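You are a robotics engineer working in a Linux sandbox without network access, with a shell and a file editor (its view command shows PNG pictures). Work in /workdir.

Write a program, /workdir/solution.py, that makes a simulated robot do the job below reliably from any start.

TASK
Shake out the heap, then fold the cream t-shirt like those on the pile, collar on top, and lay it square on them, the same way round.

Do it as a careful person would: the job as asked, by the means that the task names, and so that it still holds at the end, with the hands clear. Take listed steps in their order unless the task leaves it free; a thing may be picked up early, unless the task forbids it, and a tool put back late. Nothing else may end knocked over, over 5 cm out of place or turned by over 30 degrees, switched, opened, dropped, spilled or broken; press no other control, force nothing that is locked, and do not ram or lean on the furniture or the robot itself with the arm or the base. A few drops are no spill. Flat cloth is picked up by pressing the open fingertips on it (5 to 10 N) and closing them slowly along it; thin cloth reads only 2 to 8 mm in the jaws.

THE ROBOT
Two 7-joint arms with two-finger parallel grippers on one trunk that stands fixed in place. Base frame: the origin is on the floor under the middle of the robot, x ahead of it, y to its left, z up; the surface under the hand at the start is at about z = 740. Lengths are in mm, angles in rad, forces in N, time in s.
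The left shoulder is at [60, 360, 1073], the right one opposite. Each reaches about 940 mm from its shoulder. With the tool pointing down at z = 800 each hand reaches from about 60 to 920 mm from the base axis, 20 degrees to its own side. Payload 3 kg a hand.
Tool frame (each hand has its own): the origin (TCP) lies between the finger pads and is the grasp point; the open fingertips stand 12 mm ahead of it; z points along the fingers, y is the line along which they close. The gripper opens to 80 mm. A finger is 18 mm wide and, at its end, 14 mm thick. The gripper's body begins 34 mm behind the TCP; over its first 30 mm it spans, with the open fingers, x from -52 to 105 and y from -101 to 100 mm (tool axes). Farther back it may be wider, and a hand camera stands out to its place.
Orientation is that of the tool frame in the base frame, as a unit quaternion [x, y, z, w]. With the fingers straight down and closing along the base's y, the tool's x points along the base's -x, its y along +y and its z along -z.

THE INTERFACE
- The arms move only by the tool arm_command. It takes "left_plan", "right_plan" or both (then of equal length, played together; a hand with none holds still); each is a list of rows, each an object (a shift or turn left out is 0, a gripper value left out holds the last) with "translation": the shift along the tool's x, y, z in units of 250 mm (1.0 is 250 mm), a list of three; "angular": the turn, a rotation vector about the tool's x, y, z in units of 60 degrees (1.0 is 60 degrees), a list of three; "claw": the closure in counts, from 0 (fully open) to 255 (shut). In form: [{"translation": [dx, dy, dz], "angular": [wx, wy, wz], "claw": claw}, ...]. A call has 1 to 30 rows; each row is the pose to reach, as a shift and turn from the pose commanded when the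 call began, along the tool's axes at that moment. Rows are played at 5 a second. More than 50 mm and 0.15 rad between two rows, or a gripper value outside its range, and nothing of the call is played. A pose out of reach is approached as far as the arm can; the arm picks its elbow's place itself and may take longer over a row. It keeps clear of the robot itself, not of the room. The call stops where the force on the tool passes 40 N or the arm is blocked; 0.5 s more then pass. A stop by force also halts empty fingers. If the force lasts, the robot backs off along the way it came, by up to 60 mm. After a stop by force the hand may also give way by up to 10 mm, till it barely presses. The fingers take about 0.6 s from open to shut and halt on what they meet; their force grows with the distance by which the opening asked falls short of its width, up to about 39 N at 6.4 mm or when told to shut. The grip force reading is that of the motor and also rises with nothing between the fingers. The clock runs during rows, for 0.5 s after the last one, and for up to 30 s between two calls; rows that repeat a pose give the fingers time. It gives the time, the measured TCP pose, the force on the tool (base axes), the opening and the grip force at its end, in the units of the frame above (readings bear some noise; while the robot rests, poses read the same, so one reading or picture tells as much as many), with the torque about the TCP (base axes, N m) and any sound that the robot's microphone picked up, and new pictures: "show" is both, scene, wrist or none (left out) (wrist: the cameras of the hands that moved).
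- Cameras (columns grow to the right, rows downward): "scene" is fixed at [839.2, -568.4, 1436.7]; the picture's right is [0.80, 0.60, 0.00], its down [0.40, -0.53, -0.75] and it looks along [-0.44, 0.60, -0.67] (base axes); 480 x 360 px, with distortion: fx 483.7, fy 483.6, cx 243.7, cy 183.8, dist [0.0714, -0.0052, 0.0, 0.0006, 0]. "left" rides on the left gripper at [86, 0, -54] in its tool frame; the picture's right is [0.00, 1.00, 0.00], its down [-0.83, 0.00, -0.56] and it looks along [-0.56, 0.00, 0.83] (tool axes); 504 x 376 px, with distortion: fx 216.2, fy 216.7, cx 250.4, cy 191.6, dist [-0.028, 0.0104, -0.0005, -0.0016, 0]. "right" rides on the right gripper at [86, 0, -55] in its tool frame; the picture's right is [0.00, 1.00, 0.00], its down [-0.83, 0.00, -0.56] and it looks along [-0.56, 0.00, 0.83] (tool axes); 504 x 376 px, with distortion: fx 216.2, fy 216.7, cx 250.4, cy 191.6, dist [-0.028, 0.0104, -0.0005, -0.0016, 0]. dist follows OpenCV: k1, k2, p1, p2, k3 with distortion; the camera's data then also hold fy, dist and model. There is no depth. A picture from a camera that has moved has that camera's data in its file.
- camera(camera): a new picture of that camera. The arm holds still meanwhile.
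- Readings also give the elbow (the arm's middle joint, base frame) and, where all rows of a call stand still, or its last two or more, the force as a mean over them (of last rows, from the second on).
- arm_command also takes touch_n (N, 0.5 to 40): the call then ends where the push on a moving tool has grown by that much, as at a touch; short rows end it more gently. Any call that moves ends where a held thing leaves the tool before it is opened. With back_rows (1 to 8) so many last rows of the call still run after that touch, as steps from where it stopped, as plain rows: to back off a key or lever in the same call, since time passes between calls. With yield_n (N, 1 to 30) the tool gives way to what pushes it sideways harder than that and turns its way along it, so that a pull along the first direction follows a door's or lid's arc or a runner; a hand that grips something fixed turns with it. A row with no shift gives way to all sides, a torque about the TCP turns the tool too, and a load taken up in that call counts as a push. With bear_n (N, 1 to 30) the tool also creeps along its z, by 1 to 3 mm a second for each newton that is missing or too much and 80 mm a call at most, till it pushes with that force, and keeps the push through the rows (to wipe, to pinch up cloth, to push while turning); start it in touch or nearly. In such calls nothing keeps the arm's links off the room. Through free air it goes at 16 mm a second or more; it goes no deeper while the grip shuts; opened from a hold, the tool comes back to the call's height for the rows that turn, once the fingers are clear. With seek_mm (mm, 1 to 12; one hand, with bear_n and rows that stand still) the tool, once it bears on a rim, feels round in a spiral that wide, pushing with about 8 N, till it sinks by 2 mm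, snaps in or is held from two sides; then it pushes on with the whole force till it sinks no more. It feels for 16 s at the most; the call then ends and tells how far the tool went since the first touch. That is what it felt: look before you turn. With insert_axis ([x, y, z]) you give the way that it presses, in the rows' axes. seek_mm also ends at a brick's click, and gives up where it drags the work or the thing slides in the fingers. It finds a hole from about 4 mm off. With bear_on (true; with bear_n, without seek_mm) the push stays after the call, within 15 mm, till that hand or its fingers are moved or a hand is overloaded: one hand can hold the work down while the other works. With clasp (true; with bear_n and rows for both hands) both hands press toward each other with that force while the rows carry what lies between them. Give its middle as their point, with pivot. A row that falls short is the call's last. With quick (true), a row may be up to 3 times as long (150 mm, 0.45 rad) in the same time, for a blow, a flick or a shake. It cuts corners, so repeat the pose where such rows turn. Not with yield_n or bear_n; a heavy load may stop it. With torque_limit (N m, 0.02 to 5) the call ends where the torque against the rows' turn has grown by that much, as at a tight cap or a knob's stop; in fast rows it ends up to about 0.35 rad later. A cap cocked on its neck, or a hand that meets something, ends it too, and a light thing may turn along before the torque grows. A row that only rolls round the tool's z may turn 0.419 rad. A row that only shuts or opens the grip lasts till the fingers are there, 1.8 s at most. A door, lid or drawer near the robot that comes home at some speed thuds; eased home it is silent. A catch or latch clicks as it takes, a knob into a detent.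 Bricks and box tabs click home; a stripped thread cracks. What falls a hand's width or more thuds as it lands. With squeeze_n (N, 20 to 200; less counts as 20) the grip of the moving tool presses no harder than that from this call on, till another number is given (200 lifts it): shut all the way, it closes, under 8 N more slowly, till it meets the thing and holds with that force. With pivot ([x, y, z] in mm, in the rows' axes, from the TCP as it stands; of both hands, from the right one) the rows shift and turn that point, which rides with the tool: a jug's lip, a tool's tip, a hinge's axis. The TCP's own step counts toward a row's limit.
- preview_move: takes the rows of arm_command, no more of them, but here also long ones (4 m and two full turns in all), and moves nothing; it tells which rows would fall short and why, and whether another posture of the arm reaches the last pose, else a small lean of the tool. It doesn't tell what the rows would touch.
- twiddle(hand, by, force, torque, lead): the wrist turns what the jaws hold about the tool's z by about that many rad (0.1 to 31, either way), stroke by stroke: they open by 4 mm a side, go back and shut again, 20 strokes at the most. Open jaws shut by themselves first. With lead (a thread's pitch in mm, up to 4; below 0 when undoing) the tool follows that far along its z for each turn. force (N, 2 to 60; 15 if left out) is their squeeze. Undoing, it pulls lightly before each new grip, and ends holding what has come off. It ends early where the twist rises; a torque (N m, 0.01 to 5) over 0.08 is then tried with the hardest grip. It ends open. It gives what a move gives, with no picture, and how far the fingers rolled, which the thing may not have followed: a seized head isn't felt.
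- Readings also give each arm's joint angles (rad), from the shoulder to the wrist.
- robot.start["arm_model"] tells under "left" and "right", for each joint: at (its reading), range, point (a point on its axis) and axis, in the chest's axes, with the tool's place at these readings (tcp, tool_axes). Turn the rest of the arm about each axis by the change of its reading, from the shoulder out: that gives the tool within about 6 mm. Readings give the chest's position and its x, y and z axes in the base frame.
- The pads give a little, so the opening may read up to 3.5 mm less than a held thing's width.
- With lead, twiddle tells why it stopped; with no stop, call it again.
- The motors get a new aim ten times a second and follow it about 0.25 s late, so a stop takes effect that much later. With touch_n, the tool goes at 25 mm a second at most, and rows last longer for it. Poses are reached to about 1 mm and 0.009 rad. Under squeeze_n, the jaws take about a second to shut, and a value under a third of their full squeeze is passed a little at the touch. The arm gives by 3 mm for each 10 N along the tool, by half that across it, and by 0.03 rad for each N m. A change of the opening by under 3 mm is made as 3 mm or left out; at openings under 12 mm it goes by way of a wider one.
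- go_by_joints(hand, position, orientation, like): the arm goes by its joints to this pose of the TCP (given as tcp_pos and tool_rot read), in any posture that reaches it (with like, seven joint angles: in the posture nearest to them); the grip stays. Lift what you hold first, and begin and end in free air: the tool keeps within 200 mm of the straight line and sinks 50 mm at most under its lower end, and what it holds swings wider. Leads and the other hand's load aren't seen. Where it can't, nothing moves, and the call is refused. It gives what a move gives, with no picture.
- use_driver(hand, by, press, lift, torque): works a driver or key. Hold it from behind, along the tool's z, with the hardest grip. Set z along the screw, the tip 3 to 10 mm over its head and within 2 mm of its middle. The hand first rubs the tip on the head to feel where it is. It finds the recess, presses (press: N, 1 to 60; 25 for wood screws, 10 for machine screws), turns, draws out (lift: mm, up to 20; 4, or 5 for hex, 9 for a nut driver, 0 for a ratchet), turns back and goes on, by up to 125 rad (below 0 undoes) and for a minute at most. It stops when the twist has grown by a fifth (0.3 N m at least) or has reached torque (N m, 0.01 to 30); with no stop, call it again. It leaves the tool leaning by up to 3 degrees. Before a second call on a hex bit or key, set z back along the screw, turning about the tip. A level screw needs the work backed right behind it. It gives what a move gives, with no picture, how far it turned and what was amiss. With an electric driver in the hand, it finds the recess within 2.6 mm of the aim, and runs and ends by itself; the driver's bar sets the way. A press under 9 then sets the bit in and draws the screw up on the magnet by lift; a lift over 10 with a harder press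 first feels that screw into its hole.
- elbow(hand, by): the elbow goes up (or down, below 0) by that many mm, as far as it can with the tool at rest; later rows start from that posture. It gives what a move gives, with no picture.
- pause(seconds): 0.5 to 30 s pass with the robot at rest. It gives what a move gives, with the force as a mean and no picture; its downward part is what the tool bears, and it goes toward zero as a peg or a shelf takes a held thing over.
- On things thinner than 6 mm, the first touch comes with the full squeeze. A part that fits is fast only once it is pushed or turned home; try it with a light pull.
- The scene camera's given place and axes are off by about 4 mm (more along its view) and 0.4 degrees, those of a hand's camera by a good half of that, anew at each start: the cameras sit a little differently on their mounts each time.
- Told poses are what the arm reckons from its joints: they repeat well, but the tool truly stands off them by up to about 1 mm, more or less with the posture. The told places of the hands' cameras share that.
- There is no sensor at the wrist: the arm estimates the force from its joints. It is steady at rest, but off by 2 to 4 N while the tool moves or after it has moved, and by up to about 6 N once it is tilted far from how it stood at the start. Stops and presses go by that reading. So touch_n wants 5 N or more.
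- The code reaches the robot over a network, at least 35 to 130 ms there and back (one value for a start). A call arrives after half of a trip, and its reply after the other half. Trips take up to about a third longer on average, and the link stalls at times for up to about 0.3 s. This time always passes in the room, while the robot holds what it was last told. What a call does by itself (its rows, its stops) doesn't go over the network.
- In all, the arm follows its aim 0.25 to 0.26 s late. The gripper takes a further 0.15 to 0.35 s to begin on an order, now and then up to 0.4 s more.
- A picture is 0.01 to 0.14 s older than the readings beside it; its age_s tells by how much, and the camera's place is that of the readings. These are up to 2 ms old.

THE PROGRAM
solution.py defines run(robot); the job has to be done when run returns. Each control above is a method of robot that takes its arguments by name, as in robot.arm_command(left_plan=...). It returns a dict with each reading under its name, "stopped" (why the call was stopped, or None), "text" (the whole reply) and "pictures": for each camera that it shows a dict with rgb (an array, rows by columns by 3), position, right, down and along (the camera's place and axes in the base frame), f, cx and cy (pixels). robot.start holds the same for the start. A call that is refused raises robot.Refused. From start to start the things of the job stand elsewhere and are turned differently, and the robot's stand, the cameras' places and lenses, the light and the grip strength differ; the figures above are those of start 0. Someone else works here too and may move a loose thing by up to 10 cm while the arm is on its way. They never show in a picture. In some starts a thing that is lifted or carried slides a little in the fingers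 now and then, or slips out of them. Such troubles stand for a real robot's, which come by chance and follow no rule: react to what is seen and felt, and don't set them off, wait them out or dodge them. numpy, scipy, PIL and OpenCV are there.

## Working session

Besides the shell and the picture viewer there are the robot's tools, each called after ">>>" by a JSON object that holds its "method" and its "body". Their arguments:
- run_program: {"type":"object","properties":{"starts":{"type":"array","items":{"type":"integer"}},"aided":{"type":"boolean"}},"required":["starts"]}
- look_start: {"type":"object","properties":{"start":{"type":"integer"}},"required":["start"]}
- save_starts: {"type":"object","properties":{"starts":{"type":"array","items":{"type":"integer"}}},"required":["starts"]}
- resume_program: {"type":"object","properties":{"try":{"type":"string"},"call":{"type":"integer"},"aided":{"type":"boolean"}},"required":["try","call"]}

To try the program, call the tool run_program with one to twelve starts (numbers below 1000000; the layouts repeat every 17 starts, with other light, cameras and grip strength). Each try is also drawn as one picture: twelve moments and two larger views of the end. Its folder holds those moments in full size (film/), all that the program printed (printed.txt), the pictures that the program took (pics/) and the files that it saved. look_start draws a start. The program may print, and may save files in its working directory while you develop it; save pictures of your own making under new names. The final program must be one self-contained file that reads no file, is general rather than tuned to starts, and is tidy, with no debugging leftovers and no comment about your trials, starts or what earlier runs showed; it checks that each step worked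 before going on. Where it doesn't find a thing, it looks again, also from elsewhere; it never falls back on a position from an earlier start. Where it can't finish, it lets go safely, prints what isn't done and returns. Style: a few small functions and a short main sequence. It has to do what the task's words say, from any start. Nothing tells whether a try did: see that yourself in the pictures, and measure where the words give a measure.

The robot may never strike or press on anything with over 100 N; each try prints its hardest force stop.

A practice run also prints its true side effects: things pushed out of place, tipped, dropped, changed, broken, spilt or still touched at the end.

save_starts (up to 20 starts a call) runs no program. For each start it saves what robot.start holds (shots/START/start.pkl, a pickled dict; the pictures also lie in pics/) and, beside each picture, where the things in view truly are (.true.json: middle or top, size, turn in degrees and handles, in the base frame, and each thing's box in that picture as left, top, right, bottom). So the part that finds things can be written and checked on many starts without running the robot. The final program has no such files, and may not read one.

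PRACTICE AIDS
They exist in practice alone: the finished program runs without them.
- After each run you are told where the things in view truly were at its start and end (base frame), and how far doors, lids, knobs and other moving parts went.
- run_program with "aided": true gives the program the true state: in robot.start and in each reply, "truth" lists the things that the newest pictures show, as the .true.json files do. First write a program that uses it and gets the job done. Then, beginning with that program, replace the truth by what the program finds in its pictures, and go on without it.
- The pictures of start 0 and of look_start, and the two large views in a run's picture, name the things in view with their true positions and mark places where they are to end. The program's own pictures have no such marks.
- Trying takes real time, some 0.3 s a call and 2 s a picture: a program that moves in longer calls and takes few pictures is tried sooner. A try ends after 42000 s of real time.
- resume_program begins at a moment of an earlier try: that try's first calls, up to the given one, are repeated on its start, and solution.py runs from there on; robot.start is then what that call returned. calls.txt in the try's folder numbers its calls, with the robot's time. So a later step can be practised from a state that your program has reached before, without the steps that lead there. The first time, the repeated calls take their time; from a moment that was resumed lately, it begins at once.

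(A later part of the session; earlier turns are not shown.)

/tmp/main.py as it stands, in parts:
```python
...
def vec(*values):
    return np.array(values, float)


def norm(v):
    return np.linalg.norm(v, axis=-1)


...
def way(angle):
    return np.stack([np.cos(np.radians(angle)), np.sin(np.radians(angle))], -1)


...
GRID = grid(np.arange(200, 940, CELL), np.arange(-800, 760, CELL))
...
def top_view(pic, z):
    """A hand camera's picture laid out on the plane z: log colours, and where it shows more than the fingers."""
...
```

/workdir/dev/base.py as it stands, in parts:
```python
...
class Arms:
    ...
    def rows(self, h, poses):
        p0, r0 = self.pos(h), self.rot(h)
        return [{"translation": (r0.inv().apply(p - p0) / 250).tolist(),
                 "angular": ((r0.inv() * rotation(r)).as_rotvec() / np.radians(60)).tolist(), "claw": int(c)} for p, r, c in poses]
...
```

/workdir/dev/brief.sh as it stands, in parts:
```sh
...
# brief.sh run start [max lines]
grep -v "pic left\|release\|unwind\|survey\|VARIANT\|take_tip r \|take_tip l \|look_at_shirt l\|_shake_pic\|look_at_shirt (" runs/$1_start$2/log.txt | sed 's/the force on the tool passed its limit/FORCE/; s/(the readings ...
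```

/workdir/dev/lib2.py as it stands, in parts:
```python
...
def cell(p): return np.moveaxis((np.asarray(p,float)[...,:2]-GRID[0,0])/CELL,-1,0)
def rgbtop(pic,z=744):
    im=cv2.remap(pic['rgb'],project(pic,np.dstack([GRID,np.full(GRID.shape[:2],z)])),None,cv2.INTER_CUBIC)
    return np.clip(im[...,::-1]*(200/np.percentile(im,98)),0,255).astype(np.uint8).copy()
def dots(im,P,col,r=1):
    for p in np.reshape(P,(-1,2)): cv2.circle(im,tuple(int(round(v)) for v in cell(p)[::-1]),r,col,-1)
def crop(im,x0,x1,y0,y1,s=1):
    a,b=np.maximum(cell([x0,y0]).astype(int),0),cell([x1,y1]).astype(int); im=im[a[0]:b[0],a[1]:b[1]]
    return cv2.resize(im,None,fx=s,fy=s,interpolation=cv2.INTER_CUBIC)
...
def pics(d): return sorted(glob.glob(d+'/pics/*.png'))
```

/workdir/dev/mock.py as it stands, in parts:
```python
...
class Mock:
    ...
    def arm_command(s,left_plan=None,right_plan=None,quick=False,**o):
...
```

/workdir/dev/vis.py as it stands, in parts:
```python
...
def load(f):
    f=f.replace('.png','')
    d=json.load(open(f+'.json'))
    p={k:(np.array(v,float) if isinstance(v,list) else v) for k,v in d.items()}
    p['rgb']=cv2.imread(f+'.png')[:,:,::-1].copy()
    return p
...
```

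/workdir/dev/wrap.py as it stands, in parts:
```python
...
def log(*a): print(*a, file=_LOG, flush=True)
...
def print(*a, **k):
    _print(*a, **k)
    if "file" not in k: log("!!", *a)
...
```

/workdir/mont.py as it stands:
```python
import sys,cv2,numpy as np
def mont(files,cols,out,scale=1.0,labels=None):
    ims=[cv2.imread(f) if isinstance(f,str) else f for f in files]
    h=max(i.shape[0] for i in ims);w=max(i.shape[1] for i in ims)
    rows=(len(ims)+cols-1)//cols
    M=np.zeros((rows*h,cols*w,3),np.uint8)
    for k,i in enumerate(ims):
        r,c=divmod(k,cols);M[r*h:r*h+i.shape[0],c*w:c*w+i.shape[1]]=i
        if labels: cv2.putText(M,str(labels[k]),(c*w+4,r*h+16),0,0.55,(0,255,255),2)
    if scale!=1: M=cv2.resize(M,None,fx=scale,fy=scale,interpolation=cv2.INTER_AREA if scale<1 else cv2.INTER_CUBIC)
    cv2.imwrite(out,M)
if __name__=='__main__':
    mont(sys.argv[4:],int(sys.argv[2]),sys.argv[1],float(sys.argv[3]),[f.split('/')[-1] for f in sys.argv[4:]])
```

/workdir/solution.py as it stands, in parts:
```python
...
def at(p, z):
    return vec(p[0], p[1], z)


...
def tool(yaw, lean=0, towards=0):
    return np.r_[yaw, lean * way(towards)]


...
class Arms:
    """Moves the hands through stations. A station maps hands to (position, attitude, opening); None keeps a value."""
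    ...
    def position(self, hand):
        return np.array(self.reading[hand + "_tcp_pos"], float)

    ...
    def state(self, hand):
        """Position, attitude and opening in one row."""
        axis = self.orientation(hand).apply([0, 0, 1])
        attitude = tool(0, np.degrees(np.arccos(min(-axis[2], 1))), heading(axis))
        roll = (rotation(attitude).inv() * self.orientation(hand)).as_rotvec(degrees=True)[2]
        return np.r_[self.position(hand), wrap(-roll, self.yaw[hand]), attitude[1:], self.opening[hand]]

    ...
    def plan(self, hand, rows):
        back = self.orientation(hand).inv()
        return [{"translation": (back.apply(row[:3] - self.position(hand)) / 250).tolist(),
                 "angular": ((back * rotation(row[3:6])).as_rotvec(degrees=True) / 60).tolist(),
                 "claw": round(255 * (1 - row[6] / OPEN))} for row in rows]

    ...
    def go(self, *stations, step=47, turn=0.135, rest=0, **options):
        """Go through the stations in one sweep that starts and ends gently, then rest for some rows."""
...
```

```bash
cd /workdir && cat dev/base.py | sed -n 1,120p; grep -n "def pinch" -A25 dev/e7.py
```

```text
import time
import numpy as np
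import cv2
from scipy import ndimage
from scipy.spatial.transform import Rotation as Rot

HANDS = ("left", "right")
SIDE = {"left": 1, "right": -1}
DOWN = Rot.from_quat([0, 1, 0, 0])
_LOG = open("log.txt", "w")
_TXT = open("text.txt", "w")
def log(*a): print(*a, file=_LOG, flush=True)

def vec(*a): return np.array(a, float)
def heading(d): return np.degrees(np.arctan2(d[1],d[0]))
def wrap(a,mid,span=360): return (a-mid+span/2)%span+mid-span/2
def way(deg): return vec(np.cos(np.radians(deg)), np.sin(np.radians(deg)))

def tool(yaw=0.0, lean=0.0, towards=0.0):
    return np.r_[yaw, lean * way(towards)]

def rotation(t):
    return Rot.from_rotvec([t[2], -t[1], 0], degrees=True) * Rot.from_euler("z", t[0], degrees=True) * DOWN

def mid_yaw(h, p):
    return heading(vec(p[0] - 60, p[1] - 360 * SIDE[h])) - 45 * SIDE[h]

def within_reach(h, p, t):
    d = p - vec(60, 360 * SIDE[h], 1073)
    t = np.array(t, float)
    for _ in range(70):
        z = rotation(t).apply([0, 0, 1])
        wrist = np.hypot(d @ z - 210, np.linalg.norm(np.cross(d, z)) - 88)
        if 238 <= wrist <= 695:
            break
        t[1:] += way(heading(d)) * (1 if wrist > 695 else -1)
    return t

class Arms:
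    def __init__(self, robot):
        self.robot = robot
        self.last = robot.start
        self.claw = {h: (0 if robot.start[h + "_width"] > 70 else 255 if robot.start[h + "_width"] < 15 else int(255*(1-robot.start[h + "_width"]/80))) for h in HANDS}
    def pos(self, h): return np.array(self.last[h + "_tcp_pos"], float)
    def rot(self, h): return Rot.from_quat(self.last[h + "_tool_rot"])
    def att(self, h):
        z = self.rot(h).apply([0, 0, 1])
        t = tool(0, np.degrees(np.arccos(np.clip(-z[2], -1, 1))), heading(z))
        t[0] = wrap(-np.degrees((rotation(t).inv() * self.rot(h)).as_rotvec()[2]), mid_yaw(h, self.pos(h)))
        return t
    def rows(self, h, poses):
        p0, r0 = self.pos(h), self.rot(h)
        return [{"translation": (r0.inv().apply(p - p0) / 250).tolist(),
                 "angular": ((r0.inv() * rotation(r)).as_rotvec() / np.radians(60)).tolist(), "claw": int(c)} for p, r, c in poses]
    def play(self, paths, **opt):
        n = len(next(iter(paths.values())))
        for i in range(0, n, 30):
            plans = {h + "_plan": self.rows(h, p[i:i + 30]) for h, p in paths.items()}
            t=time.time()
            self.last = self.robot.arm_command(**plans, **opt)
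            for h, p in paths.items(): self.claw[h] = p[i:i + 30][-1][2]
            log(f"[{self.last['clock']:.1f} r{time.time()-t:.0f}]", *[f"{h[0]} {self.pos(h).round().astype(int).tolist()} w{self.last[h+'_width']} g{self.last[h+'_finger_force']} f{self.last[h+'_contact_force']}" for h in paths], (self.last["stopped"] or '')[:90], *[l for l in self.last["text"].split("\n") if "reach" in l or "short" in l or ":" not in l])
            print(self.last["text"][:1500],"\n----",file=_TXT,flush=True)
            if self.last["stopped"] or any(np.linalg.norm(self.pos(h)-p[i:i+30][-1][0])>25 for h,p in paths.items()): break
        return self.last
    def go(self, step=47.0, turn=0.135, hold=0, soft=False, **kw):
        goals = {h: kw.pop(h) for h in HANDS if h in kw}
        goals = {h: (g if isinstance(g, list) else [g]) for h, g in goals.items()}
        ways = {h: [np.r_[self.pos(h), self.att(h), self.claw[h]]] for h in goals}
        marks = [0.0]
        for k in range(max(len(g) for g in goals.values())):
            cost = 1e-3
            for h, g in goals.items():
                a = ways[h][-1]; b = a.copy()
                p, r, c = (tuple(g[min(k, len(g) - 1)]) + (None, None))[:3]
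                if p is not None: b[:3] = p
                if r is not None: b[3:6] = r
                if c is not None: b[6] = c
                if p is not None: b[3:6] = within_reach(h, b[:3], b[3:6])
                ways[h].append(b)
                R = [rotation(t) for t in np.linspace(a[3:6], b[3:6], 9)]
                cost = max(cost, np.linalg.norm(b[:3] - a[:3]) / step, 8 * max((u.inv() * v).magnitude() for u, v in zip(R, R[1:])) / turn)
            marks.append(marks[-1] + cost)
        n = int(np.ceil(marks[-1]))
        w = np.r_[0.35, 0.7, np.ones(max(n - 2, 0)), 0.65, 0.3] if soft else np.ones(n)
        at = np.r_[np.cumsum(w) / w.sum() * marks[-1], [marks[-1]] * hold]
        paths = {}
        for h, way_ in ways.items():
            P = np.stack([np.interp(at, marks, col) for col in np.array(way_).T], 1)
            paths[h] = [(p[:3], p[3:6], round(p[6])) for p in P]
        return self.play(paths, **kw)
    def unwind(self, h, limit=0.5):
        q = np.array(self.last[h + "_joint angles"])
        if abs(q[2]) > limit:
            like = np.r_[q[0] + q[2], q[1], 0, q[3], 0, q[5:]]
            t0=self.last['clock']
            try:
                self.last = self.robot.go_by_joints(hand=h, position=self.pos(h).tolist(), orientation=self.rot(h).as_quat().tolist(), like=like.tolist())
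                log('unwind',h,q.round(2).tolist(),self.last[h + "_joint angles"],round(self.last['clock']-t0,1))
                print(self.last["text"][:1500],"\n----",file=_TXT,flush=True)
            except self.robot.Refused as e:
                log('unwind refused',e)
    def see(self, cam):
        r = self.robot.camera(camera=cam)
        log('pic', cam)
        if 'truth' in r:
            self.truth = r['truth']
        return r["pictures"][cam]
11:def pinch(A,spots,z=757,force=7,high=835):
12-    # spots: hand -> (middle when open, middle when shut, opening, attitude)
13-    A.go(**{h:[(P3(a,high),t,claw(w)),(P3(a,z+13),None)] for h,(a,b,w,t) in spots.items()})
14-    F=[0,0,0,0,.25,.5,.75,1]
15-    for k in range(3):
16-        A.play({h:[(P3(a+(b-a)*f,z+(5 if i==0 else 0)),A.att(h),claw(w*(1-f))) for i,f in enumerate(F)] for h,(a,b,w,t) in spots.items()},bear_n=force)
17-        if not A.last['stopped'] and min(A.last[h+'_width'] for h in spots)>1: return
18-        if mocked(A) or k==2: return
19-        log('retry pinch')
20-        A.go(**{h:(P3(a,z+13),None,claw(w)) for h,(a,b,w,t) in spots.items()},hold=2)
21-def scoop(e,o,t,bite=24,gap=12): return (e-o*(bite-gap)/2,e-o*(bite-3),bite+gap,t)
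22-def release(A,hands,width=30):
23-    A.go(**{h:(A.pos(h)+vec(0,0,1),None,claw(width)) for h in hands},hold=1)
24-def look(A,c,z=1100,yaws=(-70,70)):
25-    A.go(**{h:[(A.pos(h)+vec(0,0,70),None),(P3(c-way(y)*190,z),tool(y),0)] for h,y in zip(HANDS,yaws)})
26-    for h in HANDS: A.unwind(h)
27-    if mocked(A): return None
28-    pics=[A.see(h) for h in HANDS]; shirt(A,None,True)
29-    score=cloth_map(pics)
30-    d=GRID-A.pile[:2]; F=way(A.pile[2])
31-    score[(abs(d@F)<135)&(abs(d@perp(F))<125)]=0
32-    return blob(score,c)
33-def shake(A,hands,d,n=2):
34-    A.play({h:[(A.pos(h)+k*np.array(d),A.att(h),255) for k in [.5,.5,-.5,-.5]*n+[0,0]] for h in hands},quick=True)
35-def seq(*hs): return {h:[k[h] for k in hs] for h in hs[0]}
36-def bar(c,z,d,half,out=0,lean=(0,0),flip=False):
```

```bash
cd /workdir && cat dev/lib2.py; ls runs/023_start184/pics | head -30; cat runs/023_start184/calls.txt | head -5
```

```text
import sys,time,os,glob,json; sys.path.insert(0,'/workdir/dev'); sys.path.insert(0,'/workdir')
from vis import load, grid as gridlines
from mont import mont
for _f in sorted(glob.glob('/workdir/src/[0-9]_*.py')): exec(compile(open(_f).read(),_f,'exec'))
def cell(p): return np.moveaxis((np.asarray(p,float)[...,:2]-GRID[0,0])/CELL,-1,0)
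def rgbtop(pic,z=744):
    im=cv2.remap(pic['rgb'],project(pic,np.dstack([GRID,np.full(GRID.shape[:2],z)])),None,cv2.INTER_CUBIC)
    return np.clip(im[...,::-1]*(200/np.percentile(im,98)),0,255).astype(np.uint8).copy()
def dots(im,P,col,r=1):
    for p in np.reshape(P,(-1,2)): cv2.circle(im,tuple(int(round(v)) for v in cell(p)[::-1]),r,col,-1)
def crop(im,x0,x1,y0,y1,s=1):
    a,b=np.maximum(cell([x0,y0]).astype(int),0),cell([x1,y1]).astype(int); im=im[a[0]:b[0],a[1]:b[1]]
    return cv2.resize(im,None,fx=s,fy=s,interpolation=cv2.INTER_CUBIC)
GP={0:(524,257),1:(424,357),2:(474,657),3:(474,207),4:(424,657),5:(474,307),6:(474,657),7:(424,707),8:(524,157),9:(424,607),10:(424,707),11:(424,557),12:(424,357),13:(424,557),14:(424,557),15:(424,657),16:(424,357)}
PILE={0:(543,-515,-81),1:(477,-438,-108),2:(531,-206,-100),3:(481,-605,-97),4:(580,-185,-93),5:(647,-552,-120),6:(548,-174,-98),7:(482,-125,-111),8:(623,-598,-58),9:(498,-287,-71),10:(598,-57,-69),11:(592,-210,-74),12:(491,-555,-112),13:(419,-190,-108),14:(544,-327,-78),15:(552,-162,-105),16:(498,-436,-104)}
PILE={k:vec(v[0],v[1],v[2]+90) for k,v in PILE.items()}
CUFF={0:(614,-280),1:(651,-167),2:(675,116),3:(590,-403),4:(608,127),5:(650,-269),6:(600,74),7:(567,160),8:(640,-407),9:(533,13),10:(586,217),11:(558,-58),12:(607,-252),13:(588,25),14:(607,-1),15:(604,137),16:(531,-181)}
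def pics(d): return sorted(glob.glob(d+'/pics/*.png'))
000_left.json
000_left.png
000_right.json
000_right.png
000_scene.json
000_scene.png
002_left.json
002_left.png
003_right.json
003_right.png
005_right.json
005_right.png
008_left.json
008_left.png
009_right.json
009_right.png
017_scene.json
017_scene.png
021_right.json
021_right.png
029_scene.json
029_scene.png
035_left.json
035_left.png
036_right.json
036_right.png
047_left.json
047_left.png
048_right.json
048_right.png
1 2.2 s arm_command
2 2.2 s camera
3 2.3 s camera
4 4.5 s arm_command
5 4.5 s camera
```

```bash
cd /workdir && cat >> dev/lib2.py <<'E'
import re,ast
def shots(d):
    """(call, camera, file, truth, label of the move before) for each picture of a run"""
    F=[f for f in pics(d) if not os.path.basename(f).startswith('000')]; out=[]; last=''; hist=[]
    for l in open(d+'/log.txt'):
        w=l.split()
        if len(w)>2 and w[1]=='pic':
            m=re.search(r'\[\[.*?\], [\d.]+\]',l); f=F[len(out)]; assert w[2] in f,(l,f)
            out.append(dict(call=int(w[0]),cam=w[2],file=f,truth=np.array(ast.literal_eval(m.group(0))[:5]) if m else None,hist=hist[-6:]))
        elif len(w)>2 and w[1].startswith('[') and w[0].isdigit() and 'unwind' not in w[2]: hist=hist+[w[2]]
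    return out
def looks(d):
    S=shots(d); return [(a,b) for a,b in zip(S,S[1:]) if a['cam']=='left' and b['cam']=='right' and b['call']==a['call']+1]
def both(a,b,z=744):
    A,B=load(a['file']),load(b['file']); ia,ib=rgbtop(A,z),rgbtop(B,z); sa,sb=top_view(A,z)[1],top_view(B,z)[1]
    wa=sa/(1+(norm(GRID-A['position'][:2])/200)**8); wb=sb/(1+(norm(GRID-B['position'][:2])/200)**8)
    return ((ia*wa[...,None]+ib*wb[...,None])/(wa+wb+1e-12)[...,None]).astype(np.uint8),A,B
def mark(im,T):
    if T is not None:
        for k,p in enumerate(T): cv2.putText(im,'0123N'[k],tuple(int(v) for v in cell(p)[::-1]+[-4,4]),0,0.45,(0,0,255),1)
E
cat > /tmp/a.py <<'E'
exec(open('/workdir/dev/lib2.py').read())
ims=[];lab=[]
for s in (170,171,173,175,178,186,172,177,179,180,183,184):
    d=f'/workdir/runs/023_start{s}'
    for a,b in looks(d):
        if any('lay_stretched' in h for h in a['hist'][-3:]):
            im,A,B=both(a,b); mark(im,b['truth']); y=b['truth'][:,1].mean() if b['truth'] is not None else 100
            ims.append(crop(im,300,880,y-340,y+340)); lab.append(f"{s} c{b['call']}")
print(len(ims)); ims=[cv2.resize(i,(340,290)) for i in ims]
mont(ims,6,'/tmp/a.png',1,lab)
E
python3 /tmp/a.py
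```

```text
28
```

View /tmp/a.png

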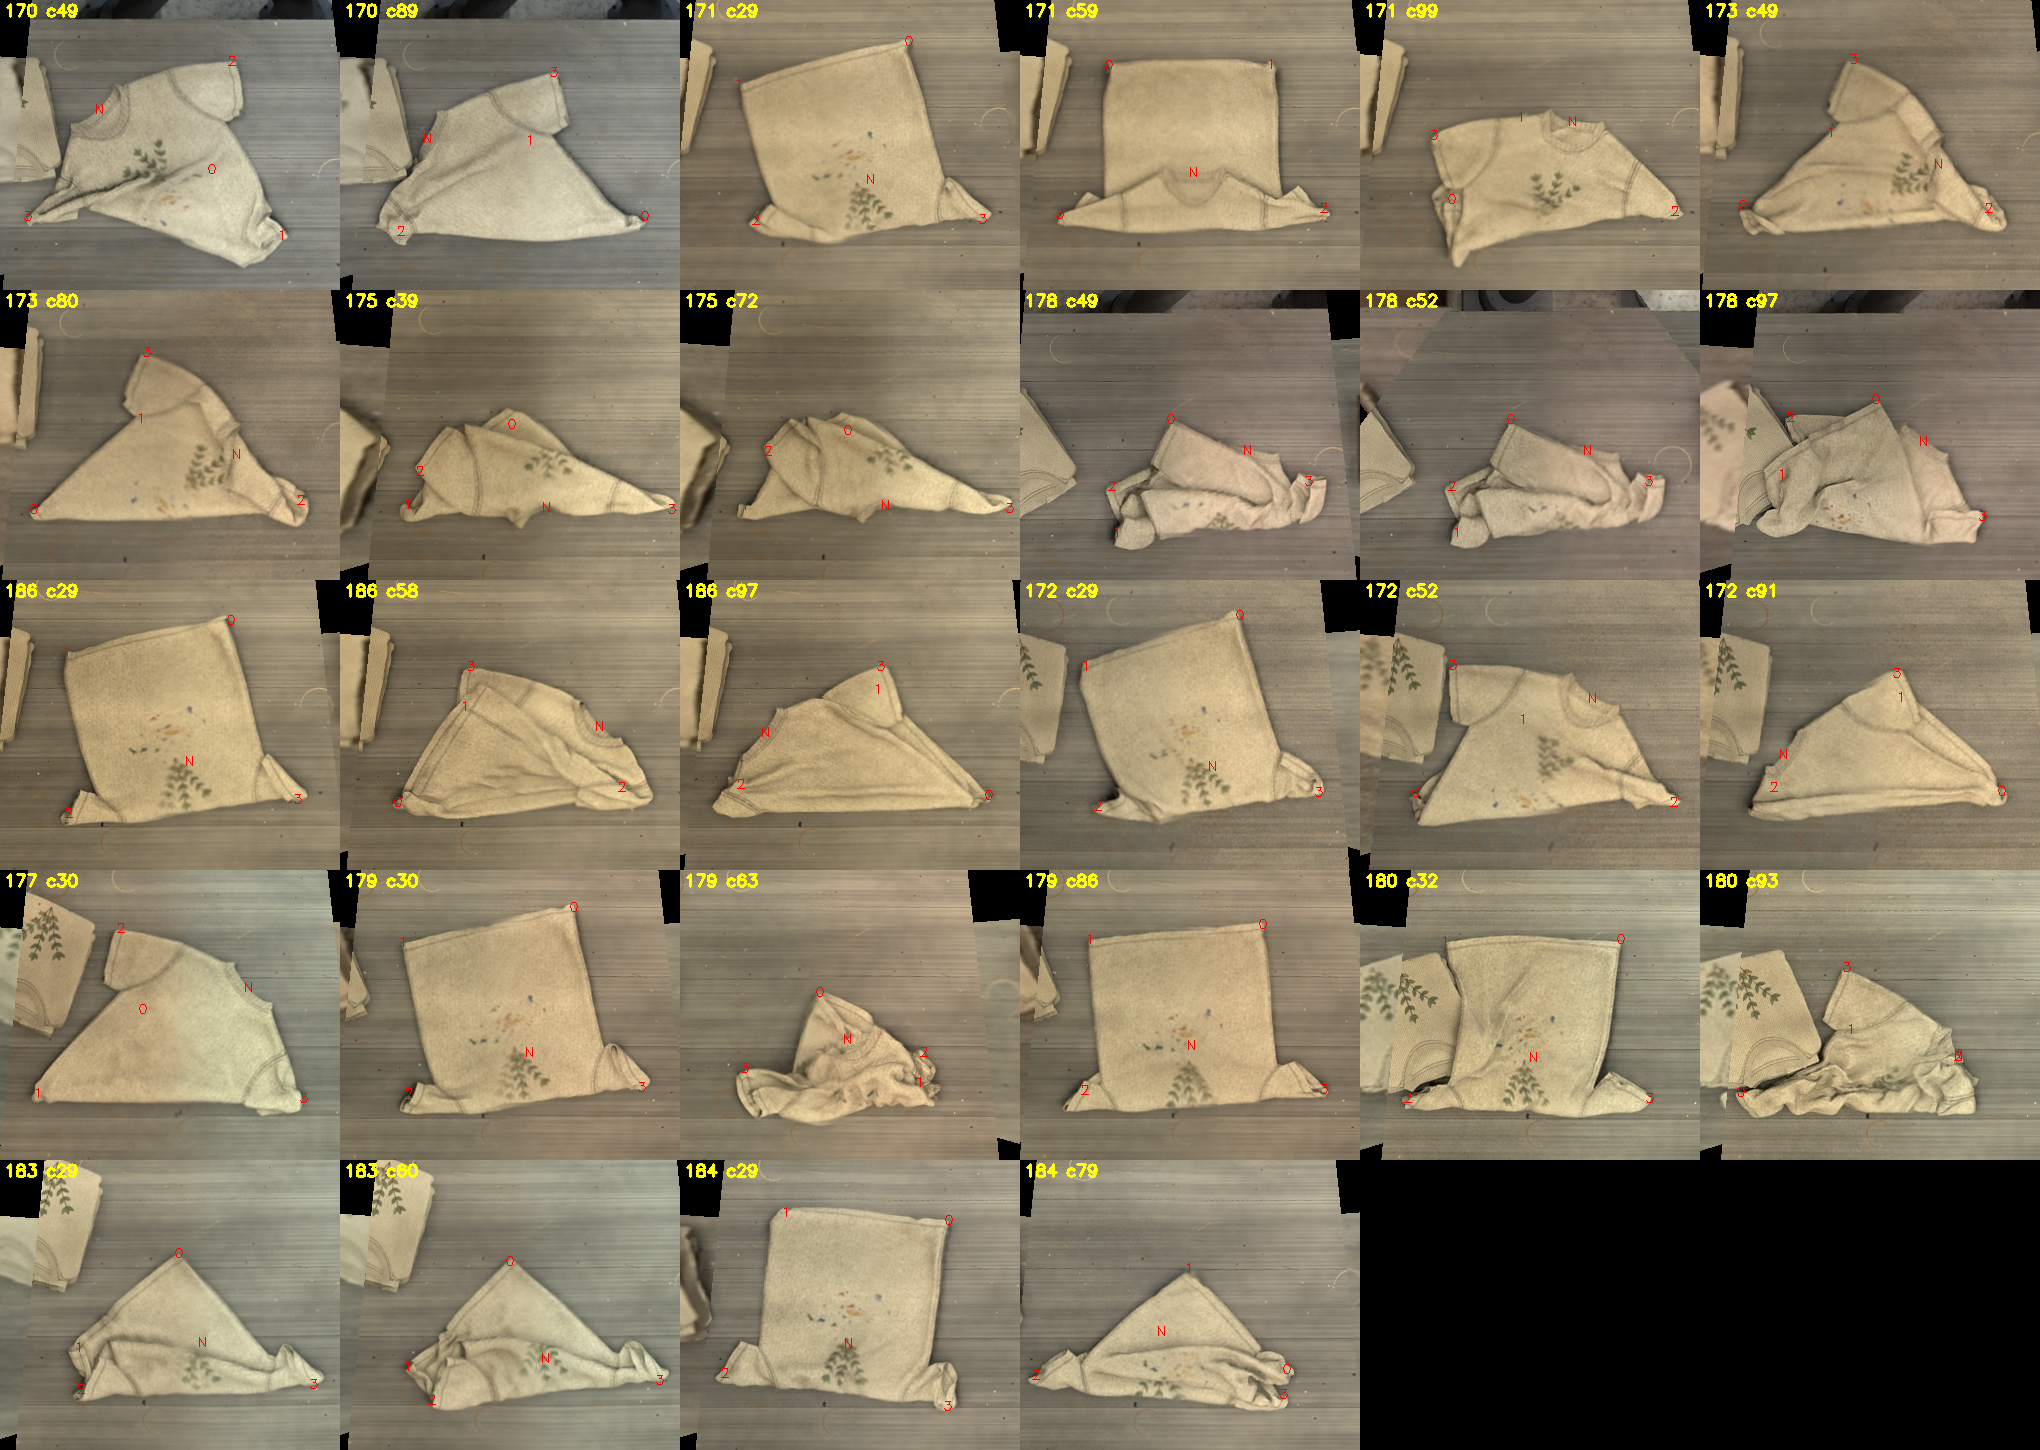

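```bash
cd /workdir && cat > /tmp/a.py <<'E'
exec(open('/workdir/dev/lib2.py').read())
ims=[];lab=[]
for s in (170,171,173,175,178,186,172,177,179,180,183,184):
    d=f'/workdir/runs/023_start{s}'
    for a,b in looks(d):
        if any('spread_out/rel' in h or 'fold_sides/rel' in h for h in a['hist'][-4:]):
            im,A,B=both(a,b); mark(im,b['truth']); y=b['truth'][:,1].mean() if b['truth'] is not None else 100
            ims.append(crop(im,220,880,y-330,y+330,1.5)); lab.append(f"{s} c{b['call']}")
S=shots('/workdir/runs/023_start177'); im=rgbtop(load(S[-1]['file']),796); ims.append(crop(im,280,680,-320,80,2.5)); lab.append('177 end')
print(len(ims)); ims=[cv2.resize(i,(480,480)) for i in ims]
mont(ims,4,'/tmp/a.png',1,lab)
E
python3 /tmp/a.py; for s in 170 171 173 175 178 186 172 179 180 184; do echo == $s; grep -B1 "^!! Setback: a \|^!! Setback: no" runs/023_start$s/log.txt | grep -v "^--\|^!!" | sed 's/the force on the tool passed its limit/FORCE/; s/(the readings.*//' | cut -c1-170; done
```

```text
10
== 170
20 [32] take_tip/pinch l [580, 159, 752] w2.7 g42 f1 stopped in row 8 (left hand): FORCE at 40 N 
== 171
31 [67] take_shoulders/pinch l [529, 141, 754] w19.6 g0 f1 r [446, -139, 757] w2.2 g17 f2 stopped in row 8 (left hand): FORCE at 43 N 
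72 [151] take_tip/pinch l [738, 163, 753] w45.5 g0 f1 stopped in row 6 (left hand): FORCE at 40 N 
== 173
11 [17] take_tip/pinch r [612, -395, 752] w53.1 g0 f1 stopped in row 4 (right hand): FORCE at 40 N 
20 [33] take_tip/pinch r [615, -396, 752] w27.2 g0 f1 stopped in row 6 (right hand): FORCE at 40 N 
== 175
87 [173] take_tip/pinch l [698, 84, 752] w29.9 g0 f2 stopped in row 7 (left hand): FORCE at 40 N 
98 [194] take_tip/pinch l [496, 24, 752] w5.9 g12 f3 stopped in row 8 (left hand): FORCE at 40 N 
== 178
11 [19] take_tip/pinch r [651, -394, 753] w33.9 g0 f2 stopped in row 7 (right hand): FORCE at 40 N 
67 [127] take_tip/pinch l [578, 12, 752] w4.8 g6 f2 stopped in row 8 (left hand): FORCE at 40 N 
99 [191] take_tip/pinch r [771, -550, 790] w55.4 g0 f7 stopped in row 11 (right hand): FORCE at 54 N 
107 [205] take_tip/pinch r [775, -534, 788] w55.4 g1 f7 stopped in row 2 (right hand): FORCE at 48 N 
== 186
31 [66] take_shoulders/pinch l [519, 137, 752] w0.0 g18 f1 r [438, -138, 757] w2.6 g6 f3 stopped in row 8 (left hand): FORCE at 40 N 
99 [219] take_shoulders/pinch l [542, -122, 755] w3.0 g23 f8 r [778, -281, 756] w0.0 g17 f1 
== 172
93 [194] take_shoulders/pinch l [557, 64, 755] w3.1 g5 f7 r [814, -66, 755] w0.0 g15 f9 
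== 179
32 [62] take_shoulders/pinch l [779, 142, 754] w0.0 g28 f7 r [568, -51, 755] w2.9 g17 f8 
88 [181] take_shoulders/pinch l [565, 294, 753] w20.8 g0 f2 r [436, 27, 755] w7.8 g0 f1 stopped in row 7 (left hand): FORCE at 40 N 
== 180
35 [68] take_tip/pinch r [763, -48, 771] w55.5 g1 f6 stopped in row 3 (right hand): FORCE at 46 N 
45 [90] shake_out/bring_over l [449, 683, 1119] w78.1 g0 f1 r [591, 336, 819] w2.8 g40 f2 stopped in row 23 (right hand): the arm was blocked; the commanded pose is now t
62 pic right [[472, 367, 769], [460, 350, 1050], [511, 299, 783], [474, 345, 882], [448, 322, 995], 1088.0]
97 [208] shake_out/bring_over l [450, 680, 1120] w78.2 g0 f2 r [589, 335, 812] w4.5 g10 f2 stopped in row 23 (right hand): the arm was blocked; the commanded pose is now 
== 184
49 [101] shake_by_tip/pinch r [522, -23, 752] w5.0 g7 f2 stopped in row 8 (right hand): FORCE at 40 N 
95 [187] take_tip/pinch l [586, 284, 754] w40.6 g2 f1 stopped in row 6 (left hand): FORCE at 40 N 
```

View /tmp/a.png

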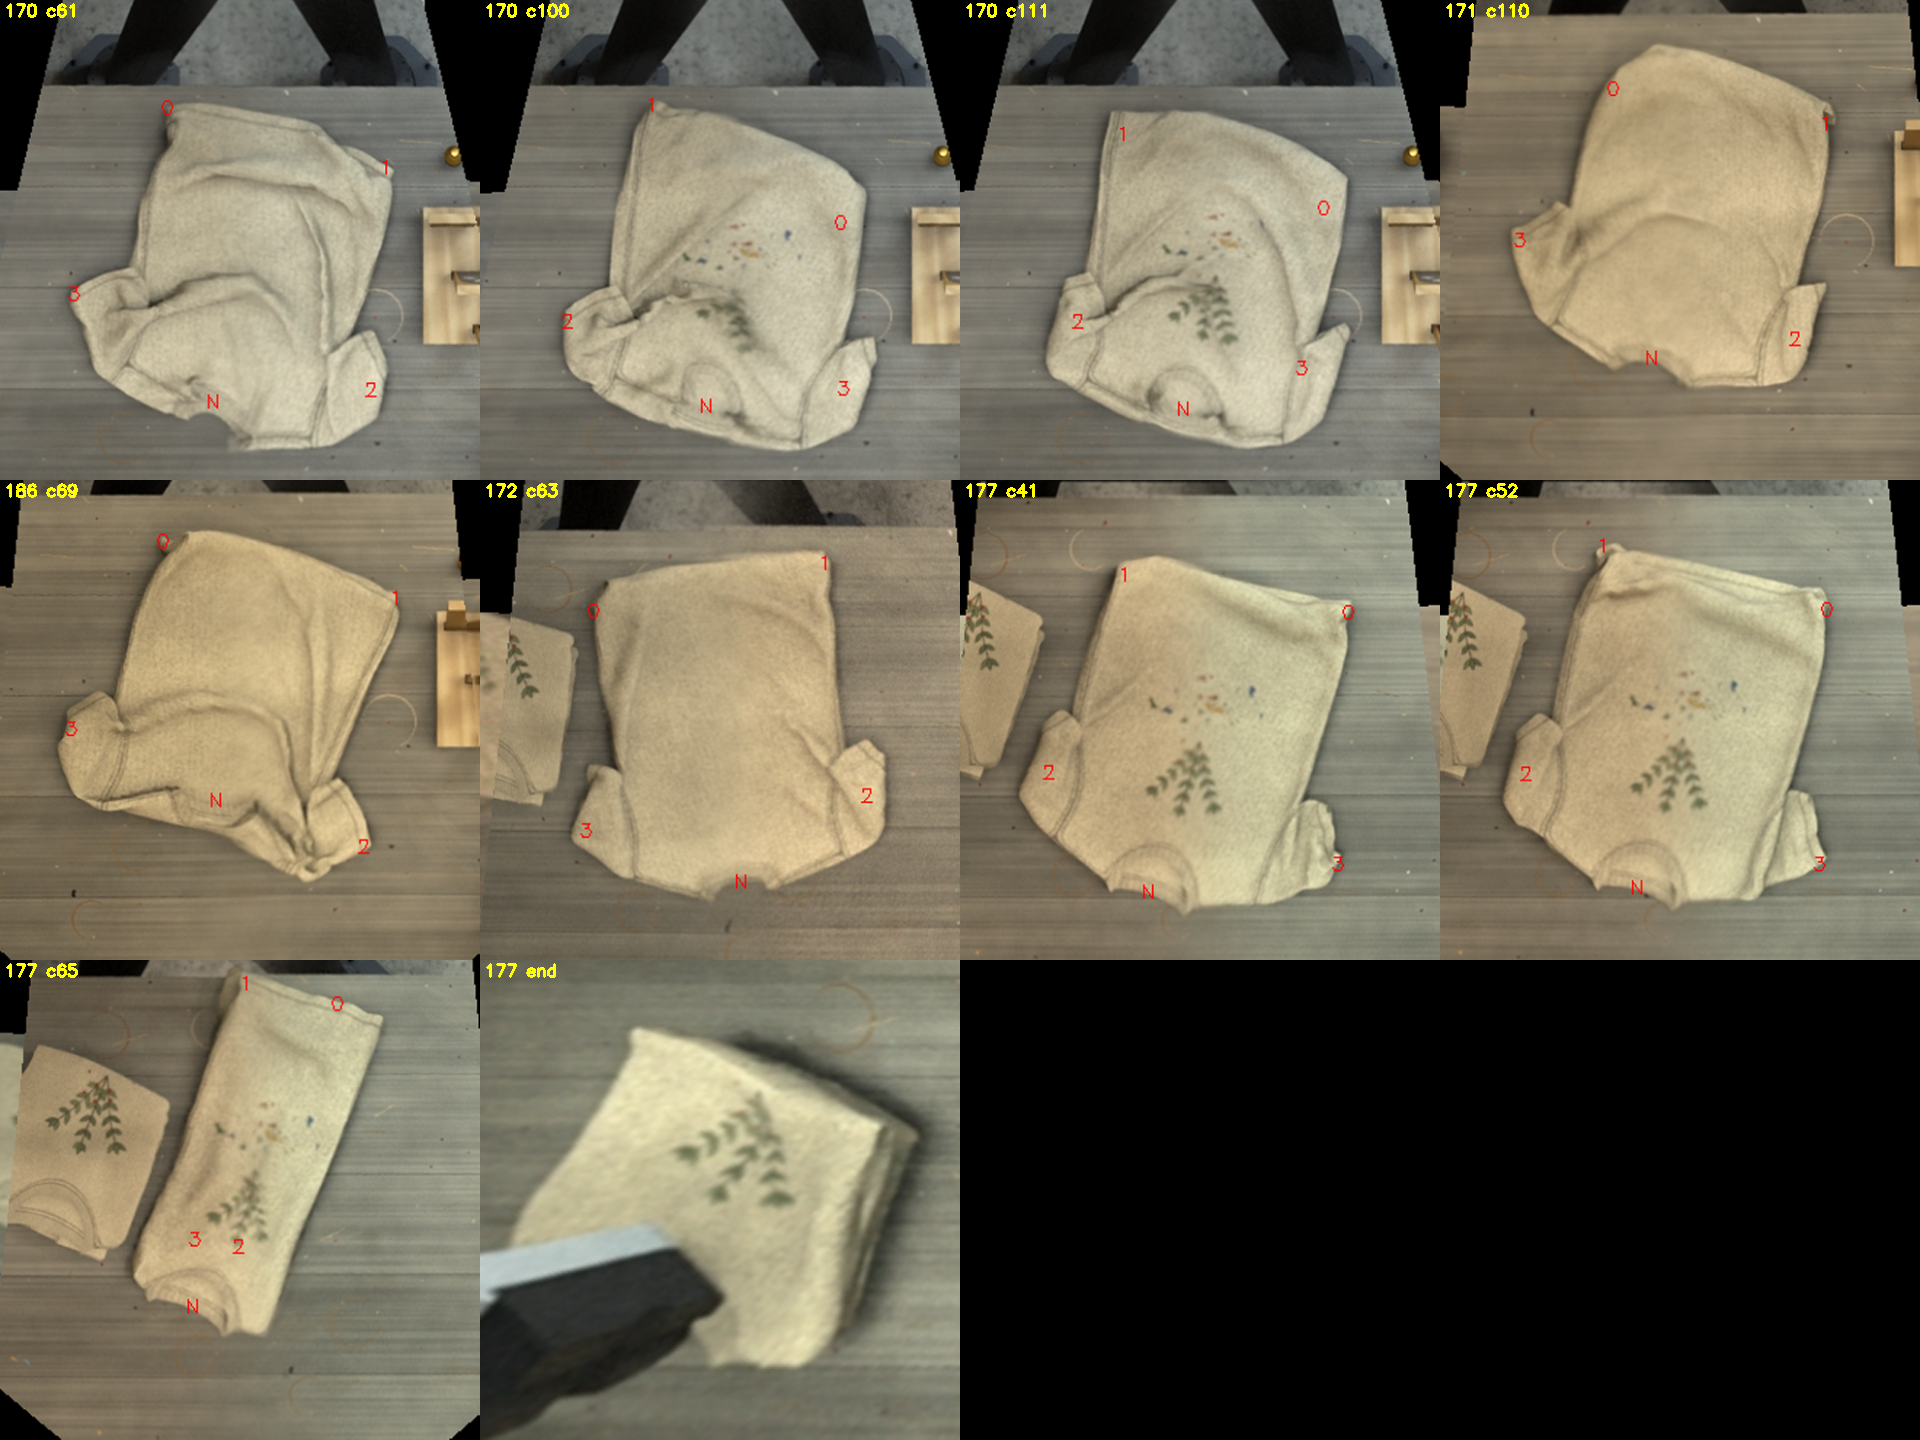

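```bash
cd /workdir && grep -l "retry pinch" runs/0{1,2}*/log.txt | wc -l; grep -h -B1 "retry pinch" runs/0{1,2}*/log.txt | grep -v "retry\|^--" | cut -c1-190 | head -12
cat > dev/x2.py <<'E'

def run(robot):
    A = Arms(robot)
    def raw(h, rows, **o):
        c = A.reading["clock"]
        A.reading = r = robot.arm_command(**{h + "_plan": A.plan(h, np.array(rows))}, **o); A.opening[h] = rows[-1][6]
        return f"z{r[h+'_tcp_pos'][2]:.1f} w{r[h+'_width']:.0f} f{np.round(r[h+'_contact_force']).astype(int).tolist()} t{r['clock']-c:.1f} {(r['stopped'] or '')[:18]} {'FORCE' if 'limit' in (r['stopped'] or '') else ''}|"
    spots = [("right", (420, -480)), ("right", (700, -500)), ("right", (612, -420)), ("right", (780, -450))]
    for variant in ("old", "old_split", "fixed", "fixed_bear", "touch"):
        for k, (h, p) in enumerate(spots):
            A.go({h: (at(p, 800), tool(30 * k), 54)}, {h: (at(p, 770),)})
            s = A.state(h)
            def row(z, w, d=0): return np.r_[p[0] + d, p[1], z, s[3:6], w]
            if variant == "old": out = raw(h, [row(762, 54)] + [row(757, 54)] * 3 + [row(757, 54 * (1 - f), 4 * f) for f in (.25, .5, .75, 1)], bear_n=7.5)
            if variant == "old_split": out = raw(h, [row(762, 54)] + [row(757, 54)] * 3, bear_n=7.5)
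            if variant == "fixed": out = raw(h, [row(z, 54) for z in (762, 756, 753, 750.5, 750.5)]) ; out += raw(h, [row(A.position(h)[2] - 1.5, 54 * (1 - f), 4 * f) for f in (.25, .5, .75, 1)])
            if variant == "fixed_bear": out = raw(h, [row(z, 54) for z in (762, 756, 753, 751)]); out += raw(h, [row(A.position(h)[2], 54 * (1 - f), 4 * f) for f in (0, 0, .25, .5, .75, 1)], bear_n=7.5)
            if variant == "touch": out = raw(h, [row(z, 54) for z in (765, 760, 757, 755, 753, 751, 749, 747)], touch_n=6); out += raw(h, [row(A.position(h)[2], 54 * (1 - f), 4 * f) for f in (0, 0, .25, .5, .75, 1)], bear_n=7.5)
            log(variant, p, out)
            raw(h, [np.r_[A.state(h)[:2], 790, s[3:6], 54]] * 2)
E
cat src/[0-9]_*.py dev/wrap.py dev/x2.py > solution.py
```

```text
2
[67.4 r90] l [308, 131, 755] w0.0 g30.3 f[-0.2, 2.1, 8.2] r [627, -120, 755] w3.3 g38.8 f[-1.2, -0.7, 5.7] 
[68.3 r394] l [520, 300, 758] w6.8 g13.9 f[-1.2, -1.8, 8.1] r [687, 186, 759] w0.0 g26.5 f[-1.6, -1.8, 7.7] 
```

>>> {"method": "run_program", "body": {"starts": [172,177], "aided": true}}

```text
start 172: the program ran to its end; ended at 124 s after 72 calls; force stops 11, the hardest at 86 N; side effects: none; picture: runs/024_start172/film.png
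truly, at the start (base frame, mm): cream t-shirt middle [604.0, 213.0, 773.0], its own corners (two of the hem, then the upper outer ends) [[599.0, 162.0, 775.0], [580.0, 179.0, 741.0], [594.0, 253.0, 741.0], [675.0, 117.0, 751.0]], the middle of its top edge [664.0, 234.0, 742.0], 17% lying open; small green olive panel middle [474.0, 657.0, 800.0], turned -90.0 degrees; folded cream t-shirt middle [531.0, -205.0, 771.0], turned -100.0 degrees; folded cream t-shirt middle [540.0, -210.0, 750.0], turned -102.0 degrees; brass finial nut middle [384.0, 660.0, 754.0], turned 90.0 degrees; small blue lily panel middle [544.0, 685.0, 800.0], turned -90.0 degrees; brass finial nut middle [384.0, 725.0, 754.0], turned 90.0 degrees; small red jug panel middle [614.0, 713.0, 800.0], turned -90.0 degrees
truly, at the end (base frame, mm): cream t-shirt middle [604.0, 213.0, 773.0], its own corners (two of the hem, then the upper outer ends) [[599.0, 162.0, 775.0], [580.0, 179.0, 741.0], [594.0, 253.0, 741.0], [675.0, 117.0, 751.0]], the middle of its top edge [664.0, 234.0, 742.0], 17% lying open; small green olive panel middle [474.0, 657.0, 800.0], turned -90.0 degrees; folded cream t-shirt middle [531.0, -205.0, 771.0], turned -100.0 degrees; folded cream t-shirt middle [540.0, -210.0, 750.0], turned -102.0 degrees; brass finial nut middle [384.0, 660.0, 754.0], turned 90.0 degrees; small blue lily panel middle [544.0, 685.0, 800.0], turned -90.0 degrees; brass finial nut middle [384.0, 725.0, 754.0], turned 90.0 degrees; small red jug panel middle [614.0, 713.0, 800.0], turned -90.0 degrees

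start 177: the program ran to its end; ended at 122 s after 72 calls; force stops 9, the hardest at 55 N; side effects: none; picture: runs/024_start177/film.png
truly, at the start (base frame, mm): cream t-shirt middle [585.0, 279.0, 773.0], its own corners (two of the hem, then the upper outer ends) [[545.0, 246.0, 775.0], [544.0, 271.0, 741.0], [605.0, 314.0, 741.0], [567.0, 160.0, 751.0]], the middle of its top edge [642.0, 251.0, 742.0], 18% lying open; folded cream t-shirt middle [482.0, -125.0, 771.0], turned -111.0 degrees; folded cream t-shirt middle [492.0, -123.0, 750.0], turned -114.0 degrees; small green olive panel middle [424.0, 707.0, 800.0], turned -90.0 degrees; small blue lily panel middle [494.0, 735.0, 800.0], turned -90.0 degrees; brass finial nut middle [334.0, 710.0, 754.0], turned 90.0 degrees; small red jug panel middle [564.0, 763.0, 800.0], turned -90.0 degrees
truly, at the end (base frame, mm): cream t-shirt middle [585.0, 279.0, 773.0], its own corners (two of the hem, then the upper outer ends) [[545.0, 246.0, 775.0], [544.0, 271.0, 741.0], [605.0, 314.0, 741.0], [567.0, 160.0, 751.0]], the middle of its top edge [642.0, 251.0, 742.0], 18% lying open; small green olive panel middle [424.0, 707.0, 800.0], turned -90.0 degrees; small blue lily panel middle [494.0, 735.0, 800.0], turned -90.0 degrees; brass finial nut middle [334.0, 710.0, 754.0], turned 90.0 degrees; folded cream t-shirt middle [492.0, -123.0, 750.0], turned -114.0 degrees; folded cream t-shirt middle [482.0, -125.0, 771.0], turned -111.0 degrees; small red jug panel middle [564.0, 763.0, 800.0], turned -90.0 degrees
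```

```bash
cd /workdir; cat runs/024_start172/log.txt | cut -c1-200; echo; cat runs/024_start177/log.txt | cut -c1-200
```

```text
old (420, -480) z753.1 w39 f[0, 1, 0] t1.9 stopped in row 7 ( FORCE|
old (700, -500) z753.3 w29 f[0, 1, 0] t1.9 stopped in row 7 ( FORCE|
old (612, -420) z752.9 w0 f[-6, 0, 9] t2.2  |
old (780, -450) z753.3 w0 f[-10, 2, 10] t2.2  |
old_split (420, -480) z752.7 w54 f[-3, 0, 8] t1.4  |
old_split (700, -500) z753.0 w55 f[-1, 1, 8] t1.4  |
old_split (612, -420) z753.0 w54 f[-2, -1, 9] t1.4  |
old_split (780, -450) z753.3 w54 f[-1, 0, 8] t1.4  |
fixed (420, -480) z752.7 w54 f[-2, 0, 8] t1.6  |z752.8 w37 f[0, 2, -1] t1.1 stopped in row 3 ( FORCE|
fixed (700, -500) z753.1 w54 f[-4, 0, 7] t1.5  |z753.1 w32 f[0, 0, 0] t1.1 stopped in row 3 ( FORCE|
fixed (612, -420) z752.8 w54 f[-1, 0, 4] t1.6  |z753.0 w0 f[-6, 1, 11] t1.6  |
fixed (780, -450) z753.3 w54 f[-2, 1, 5] t1.6  |z753.2 w0 f[-7, -1, 10] t1.4  |
fixed_bear (420, -480) z752.8 w54 f[1, 0, 1] t1.5 stopped in row 4 ( FORCE|z753.2 w46 f[1, -1, 0] t1.4 stopped in row 4 ( FORCE|
fixed_bear (700, -500) z753.1 w54 f[-1, 0, 5] t1.4  |z753.0 w0 f[-6, -6, 10] t2.1  |
fixed_bear (612, -420) z753.0 w54 f[-2, -1, 2] t1.4  |z753.1 w0 f[-4, -5, 9] t2.1  |
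fixed_bear (780, -450) z753.1 w54 f[-1, 1, 5] t1.3  |z753.2 w44 f[0, -1, 0] t1.5 stopped in row 5 ( FORCE|
touch (420, -480) z752.7 w54 f[0, 0, 0] t2.2 stopped in row 8 ( |z753.0 w22 f[-1, 0, 0] t1.6 stopped in row 6 ( FORCE|
touch (700, -500) z753.2 w54 f[0, 1, 0] t2.2 stopped in row 8 ( |z753.2 w35 f[-1, 1, 0] t1.5 stopped in row 4 ( FORCE|
touch (612, -420) z753.1 w55 f[0, 0, 1] t2.1 stopped in row 7 ( |z753.1 w30 f[-2, 1, -1] t1.5 stopped in row 4 ( FORCE|
touch (780, -450) z753.3 w54 f[-1, -1, -1] t2.1 stopped in row 8 ( |z753.2 w0 f[0, 0, -1] t1.8 stopped in row 6 ( FORCE|

old (420, -480) z752.6 w54 f[1, 0, -1] t1.2 stopped in row 4 ( FORCE|
old (700, -500) z752.4 w13 f[0, -1, 1] t2.5 stopped in row 7 ( FORCE|
old (612, -420) z752.5 w24 f[-1, 1, -1] t1.8 stopped in row 7 ( FORCE|
old (780, -450) z752.6 w54 f[-1, 1, -1] t1.2 stopped in row 4 ( FORCE|
old_split (420, -480) z752.2 w54 f[-3, -1, 12] t1.3  |
old_split (700, -500) z752.3 w54 f[-1, -1, 8] t1.3  |
old_split (612, -420) z752.3 w54 f[-1, 0, 8] t1.4  |
old_split (780, -450) z752.3 w54 f[-3, 0, 8] t1.3  |
fixed (420, -480) z752.4 w54 f[0, -1, 5] t1.6  |z752.5 w27 f[0, -2, 0] t1.0 stopped in row 3 ( FORCE|
fixed (700, -500) z752.6 w54 f[-2, 0, 5] t1.5  |z752.3 w0 f[-9, 6, 10] t1.4  |
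fixed (612, -420) z752.5 w55 f[-2, -1, 4] t1.5  |z752.3 w0 f[-8, 2, 12] t1.4  |
fixed (780, -450) z752.4 w54 f[1, 0, 3] t1.5  |z752.3 w0 f[-4, 0, 8] t1.4  |
fixed_bear (420, -480) z752.3 w54 f[0, 0, 4] t1.3  |z752.6 w0 f[-5, -4, 6] t1.8  |
fixed_bear (700, -500) z752.4 w54 f[-4, 0, 4] t1.4  |z752.4 w14 f[-2, -1, 1] t1.5 stopped in row 5 ( FORCE|
fixed_bear (612, -420) z752.6 w54 f[-2, -2, 3] t1.3  |z752.4 w2 f[-2, 0, 2] t2.0 stopped in row 6 ( FORCE|
fixed_bear (780, -450) z752.2 w54 f[-1, -1, 4] t1.3  |z752.5 w0 f[-4, 1, 9] t1.8  |
touch (420, -480) z752.6 w54 f[0, 1, 0] t2.1 stopped in row 7 ( |z752.3 w39 f[-1, 0, -1] t1.2 stopped in row 4 ( FORCE|
touch (700, -500) z752.5 w54 f[-1, 0, 1] t2.0 stopped in row 7 ( |z752.3 w0 f[-6, -1, 8] t1.9  |
touch (612, -420) z752.5 w54 f[-1, -1, -2] t2.2 stopped in row 8 ( |z752.4 w43 f[-5, 0, 0] t1.4 stopped in row 3 ( FORCE|
touch (780, -450) z752.5 w54 f[0, 0, -2] t2.3 stopped in row 8 ( |z752.5 w0 f[-9, 0, 9] t1.8  |
```

```bash
cd /workdir && cat > /tmp/a.py <<'E'
exec(open('/workdir/dev/lib2.py').read())
ims=[];lab=[]
for s in (170,171,173,175,178,186,172,177,179,180,183,184):
    d=f'/workdir/runs/023_start{s}'; L=open(d+'/log.txt').read().split('\n')
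    for a in shots(d):
        if a['cam']=='right' and a['hist'][-1].endswith('shake_by_tip'):
            im=rgbtop(load(a['file'])); mark(im,a['truth'])
            i=[k for k,l in enumerate(L) if l.startswith(f"{a['call']} pic")][0]
            m=re.search(r'\[([-\d.]+), ([-\d.]+)\], ([-\d.]+)',L[i+1])
            if not m: continue
            p=vec(float(m[1]),float(m[2])); an=float(m[3]); p=p+3*way(an); dots(im,[p+32*way(an+90),p-32*way(an+90)],(255,0,0),3)
            ims.append(crop(im,380,720,p[1]-90,p[1]+250,1.7)); lab.append(f"{s} c{a['call']}")
print(len(ims)); ims=[cv2.resize(i,(289,289)) for i in ims]
mont(ims,7,'/tmp/a.png',1,lab)
E
python3 /tmp/a.py
```

```text
33
```

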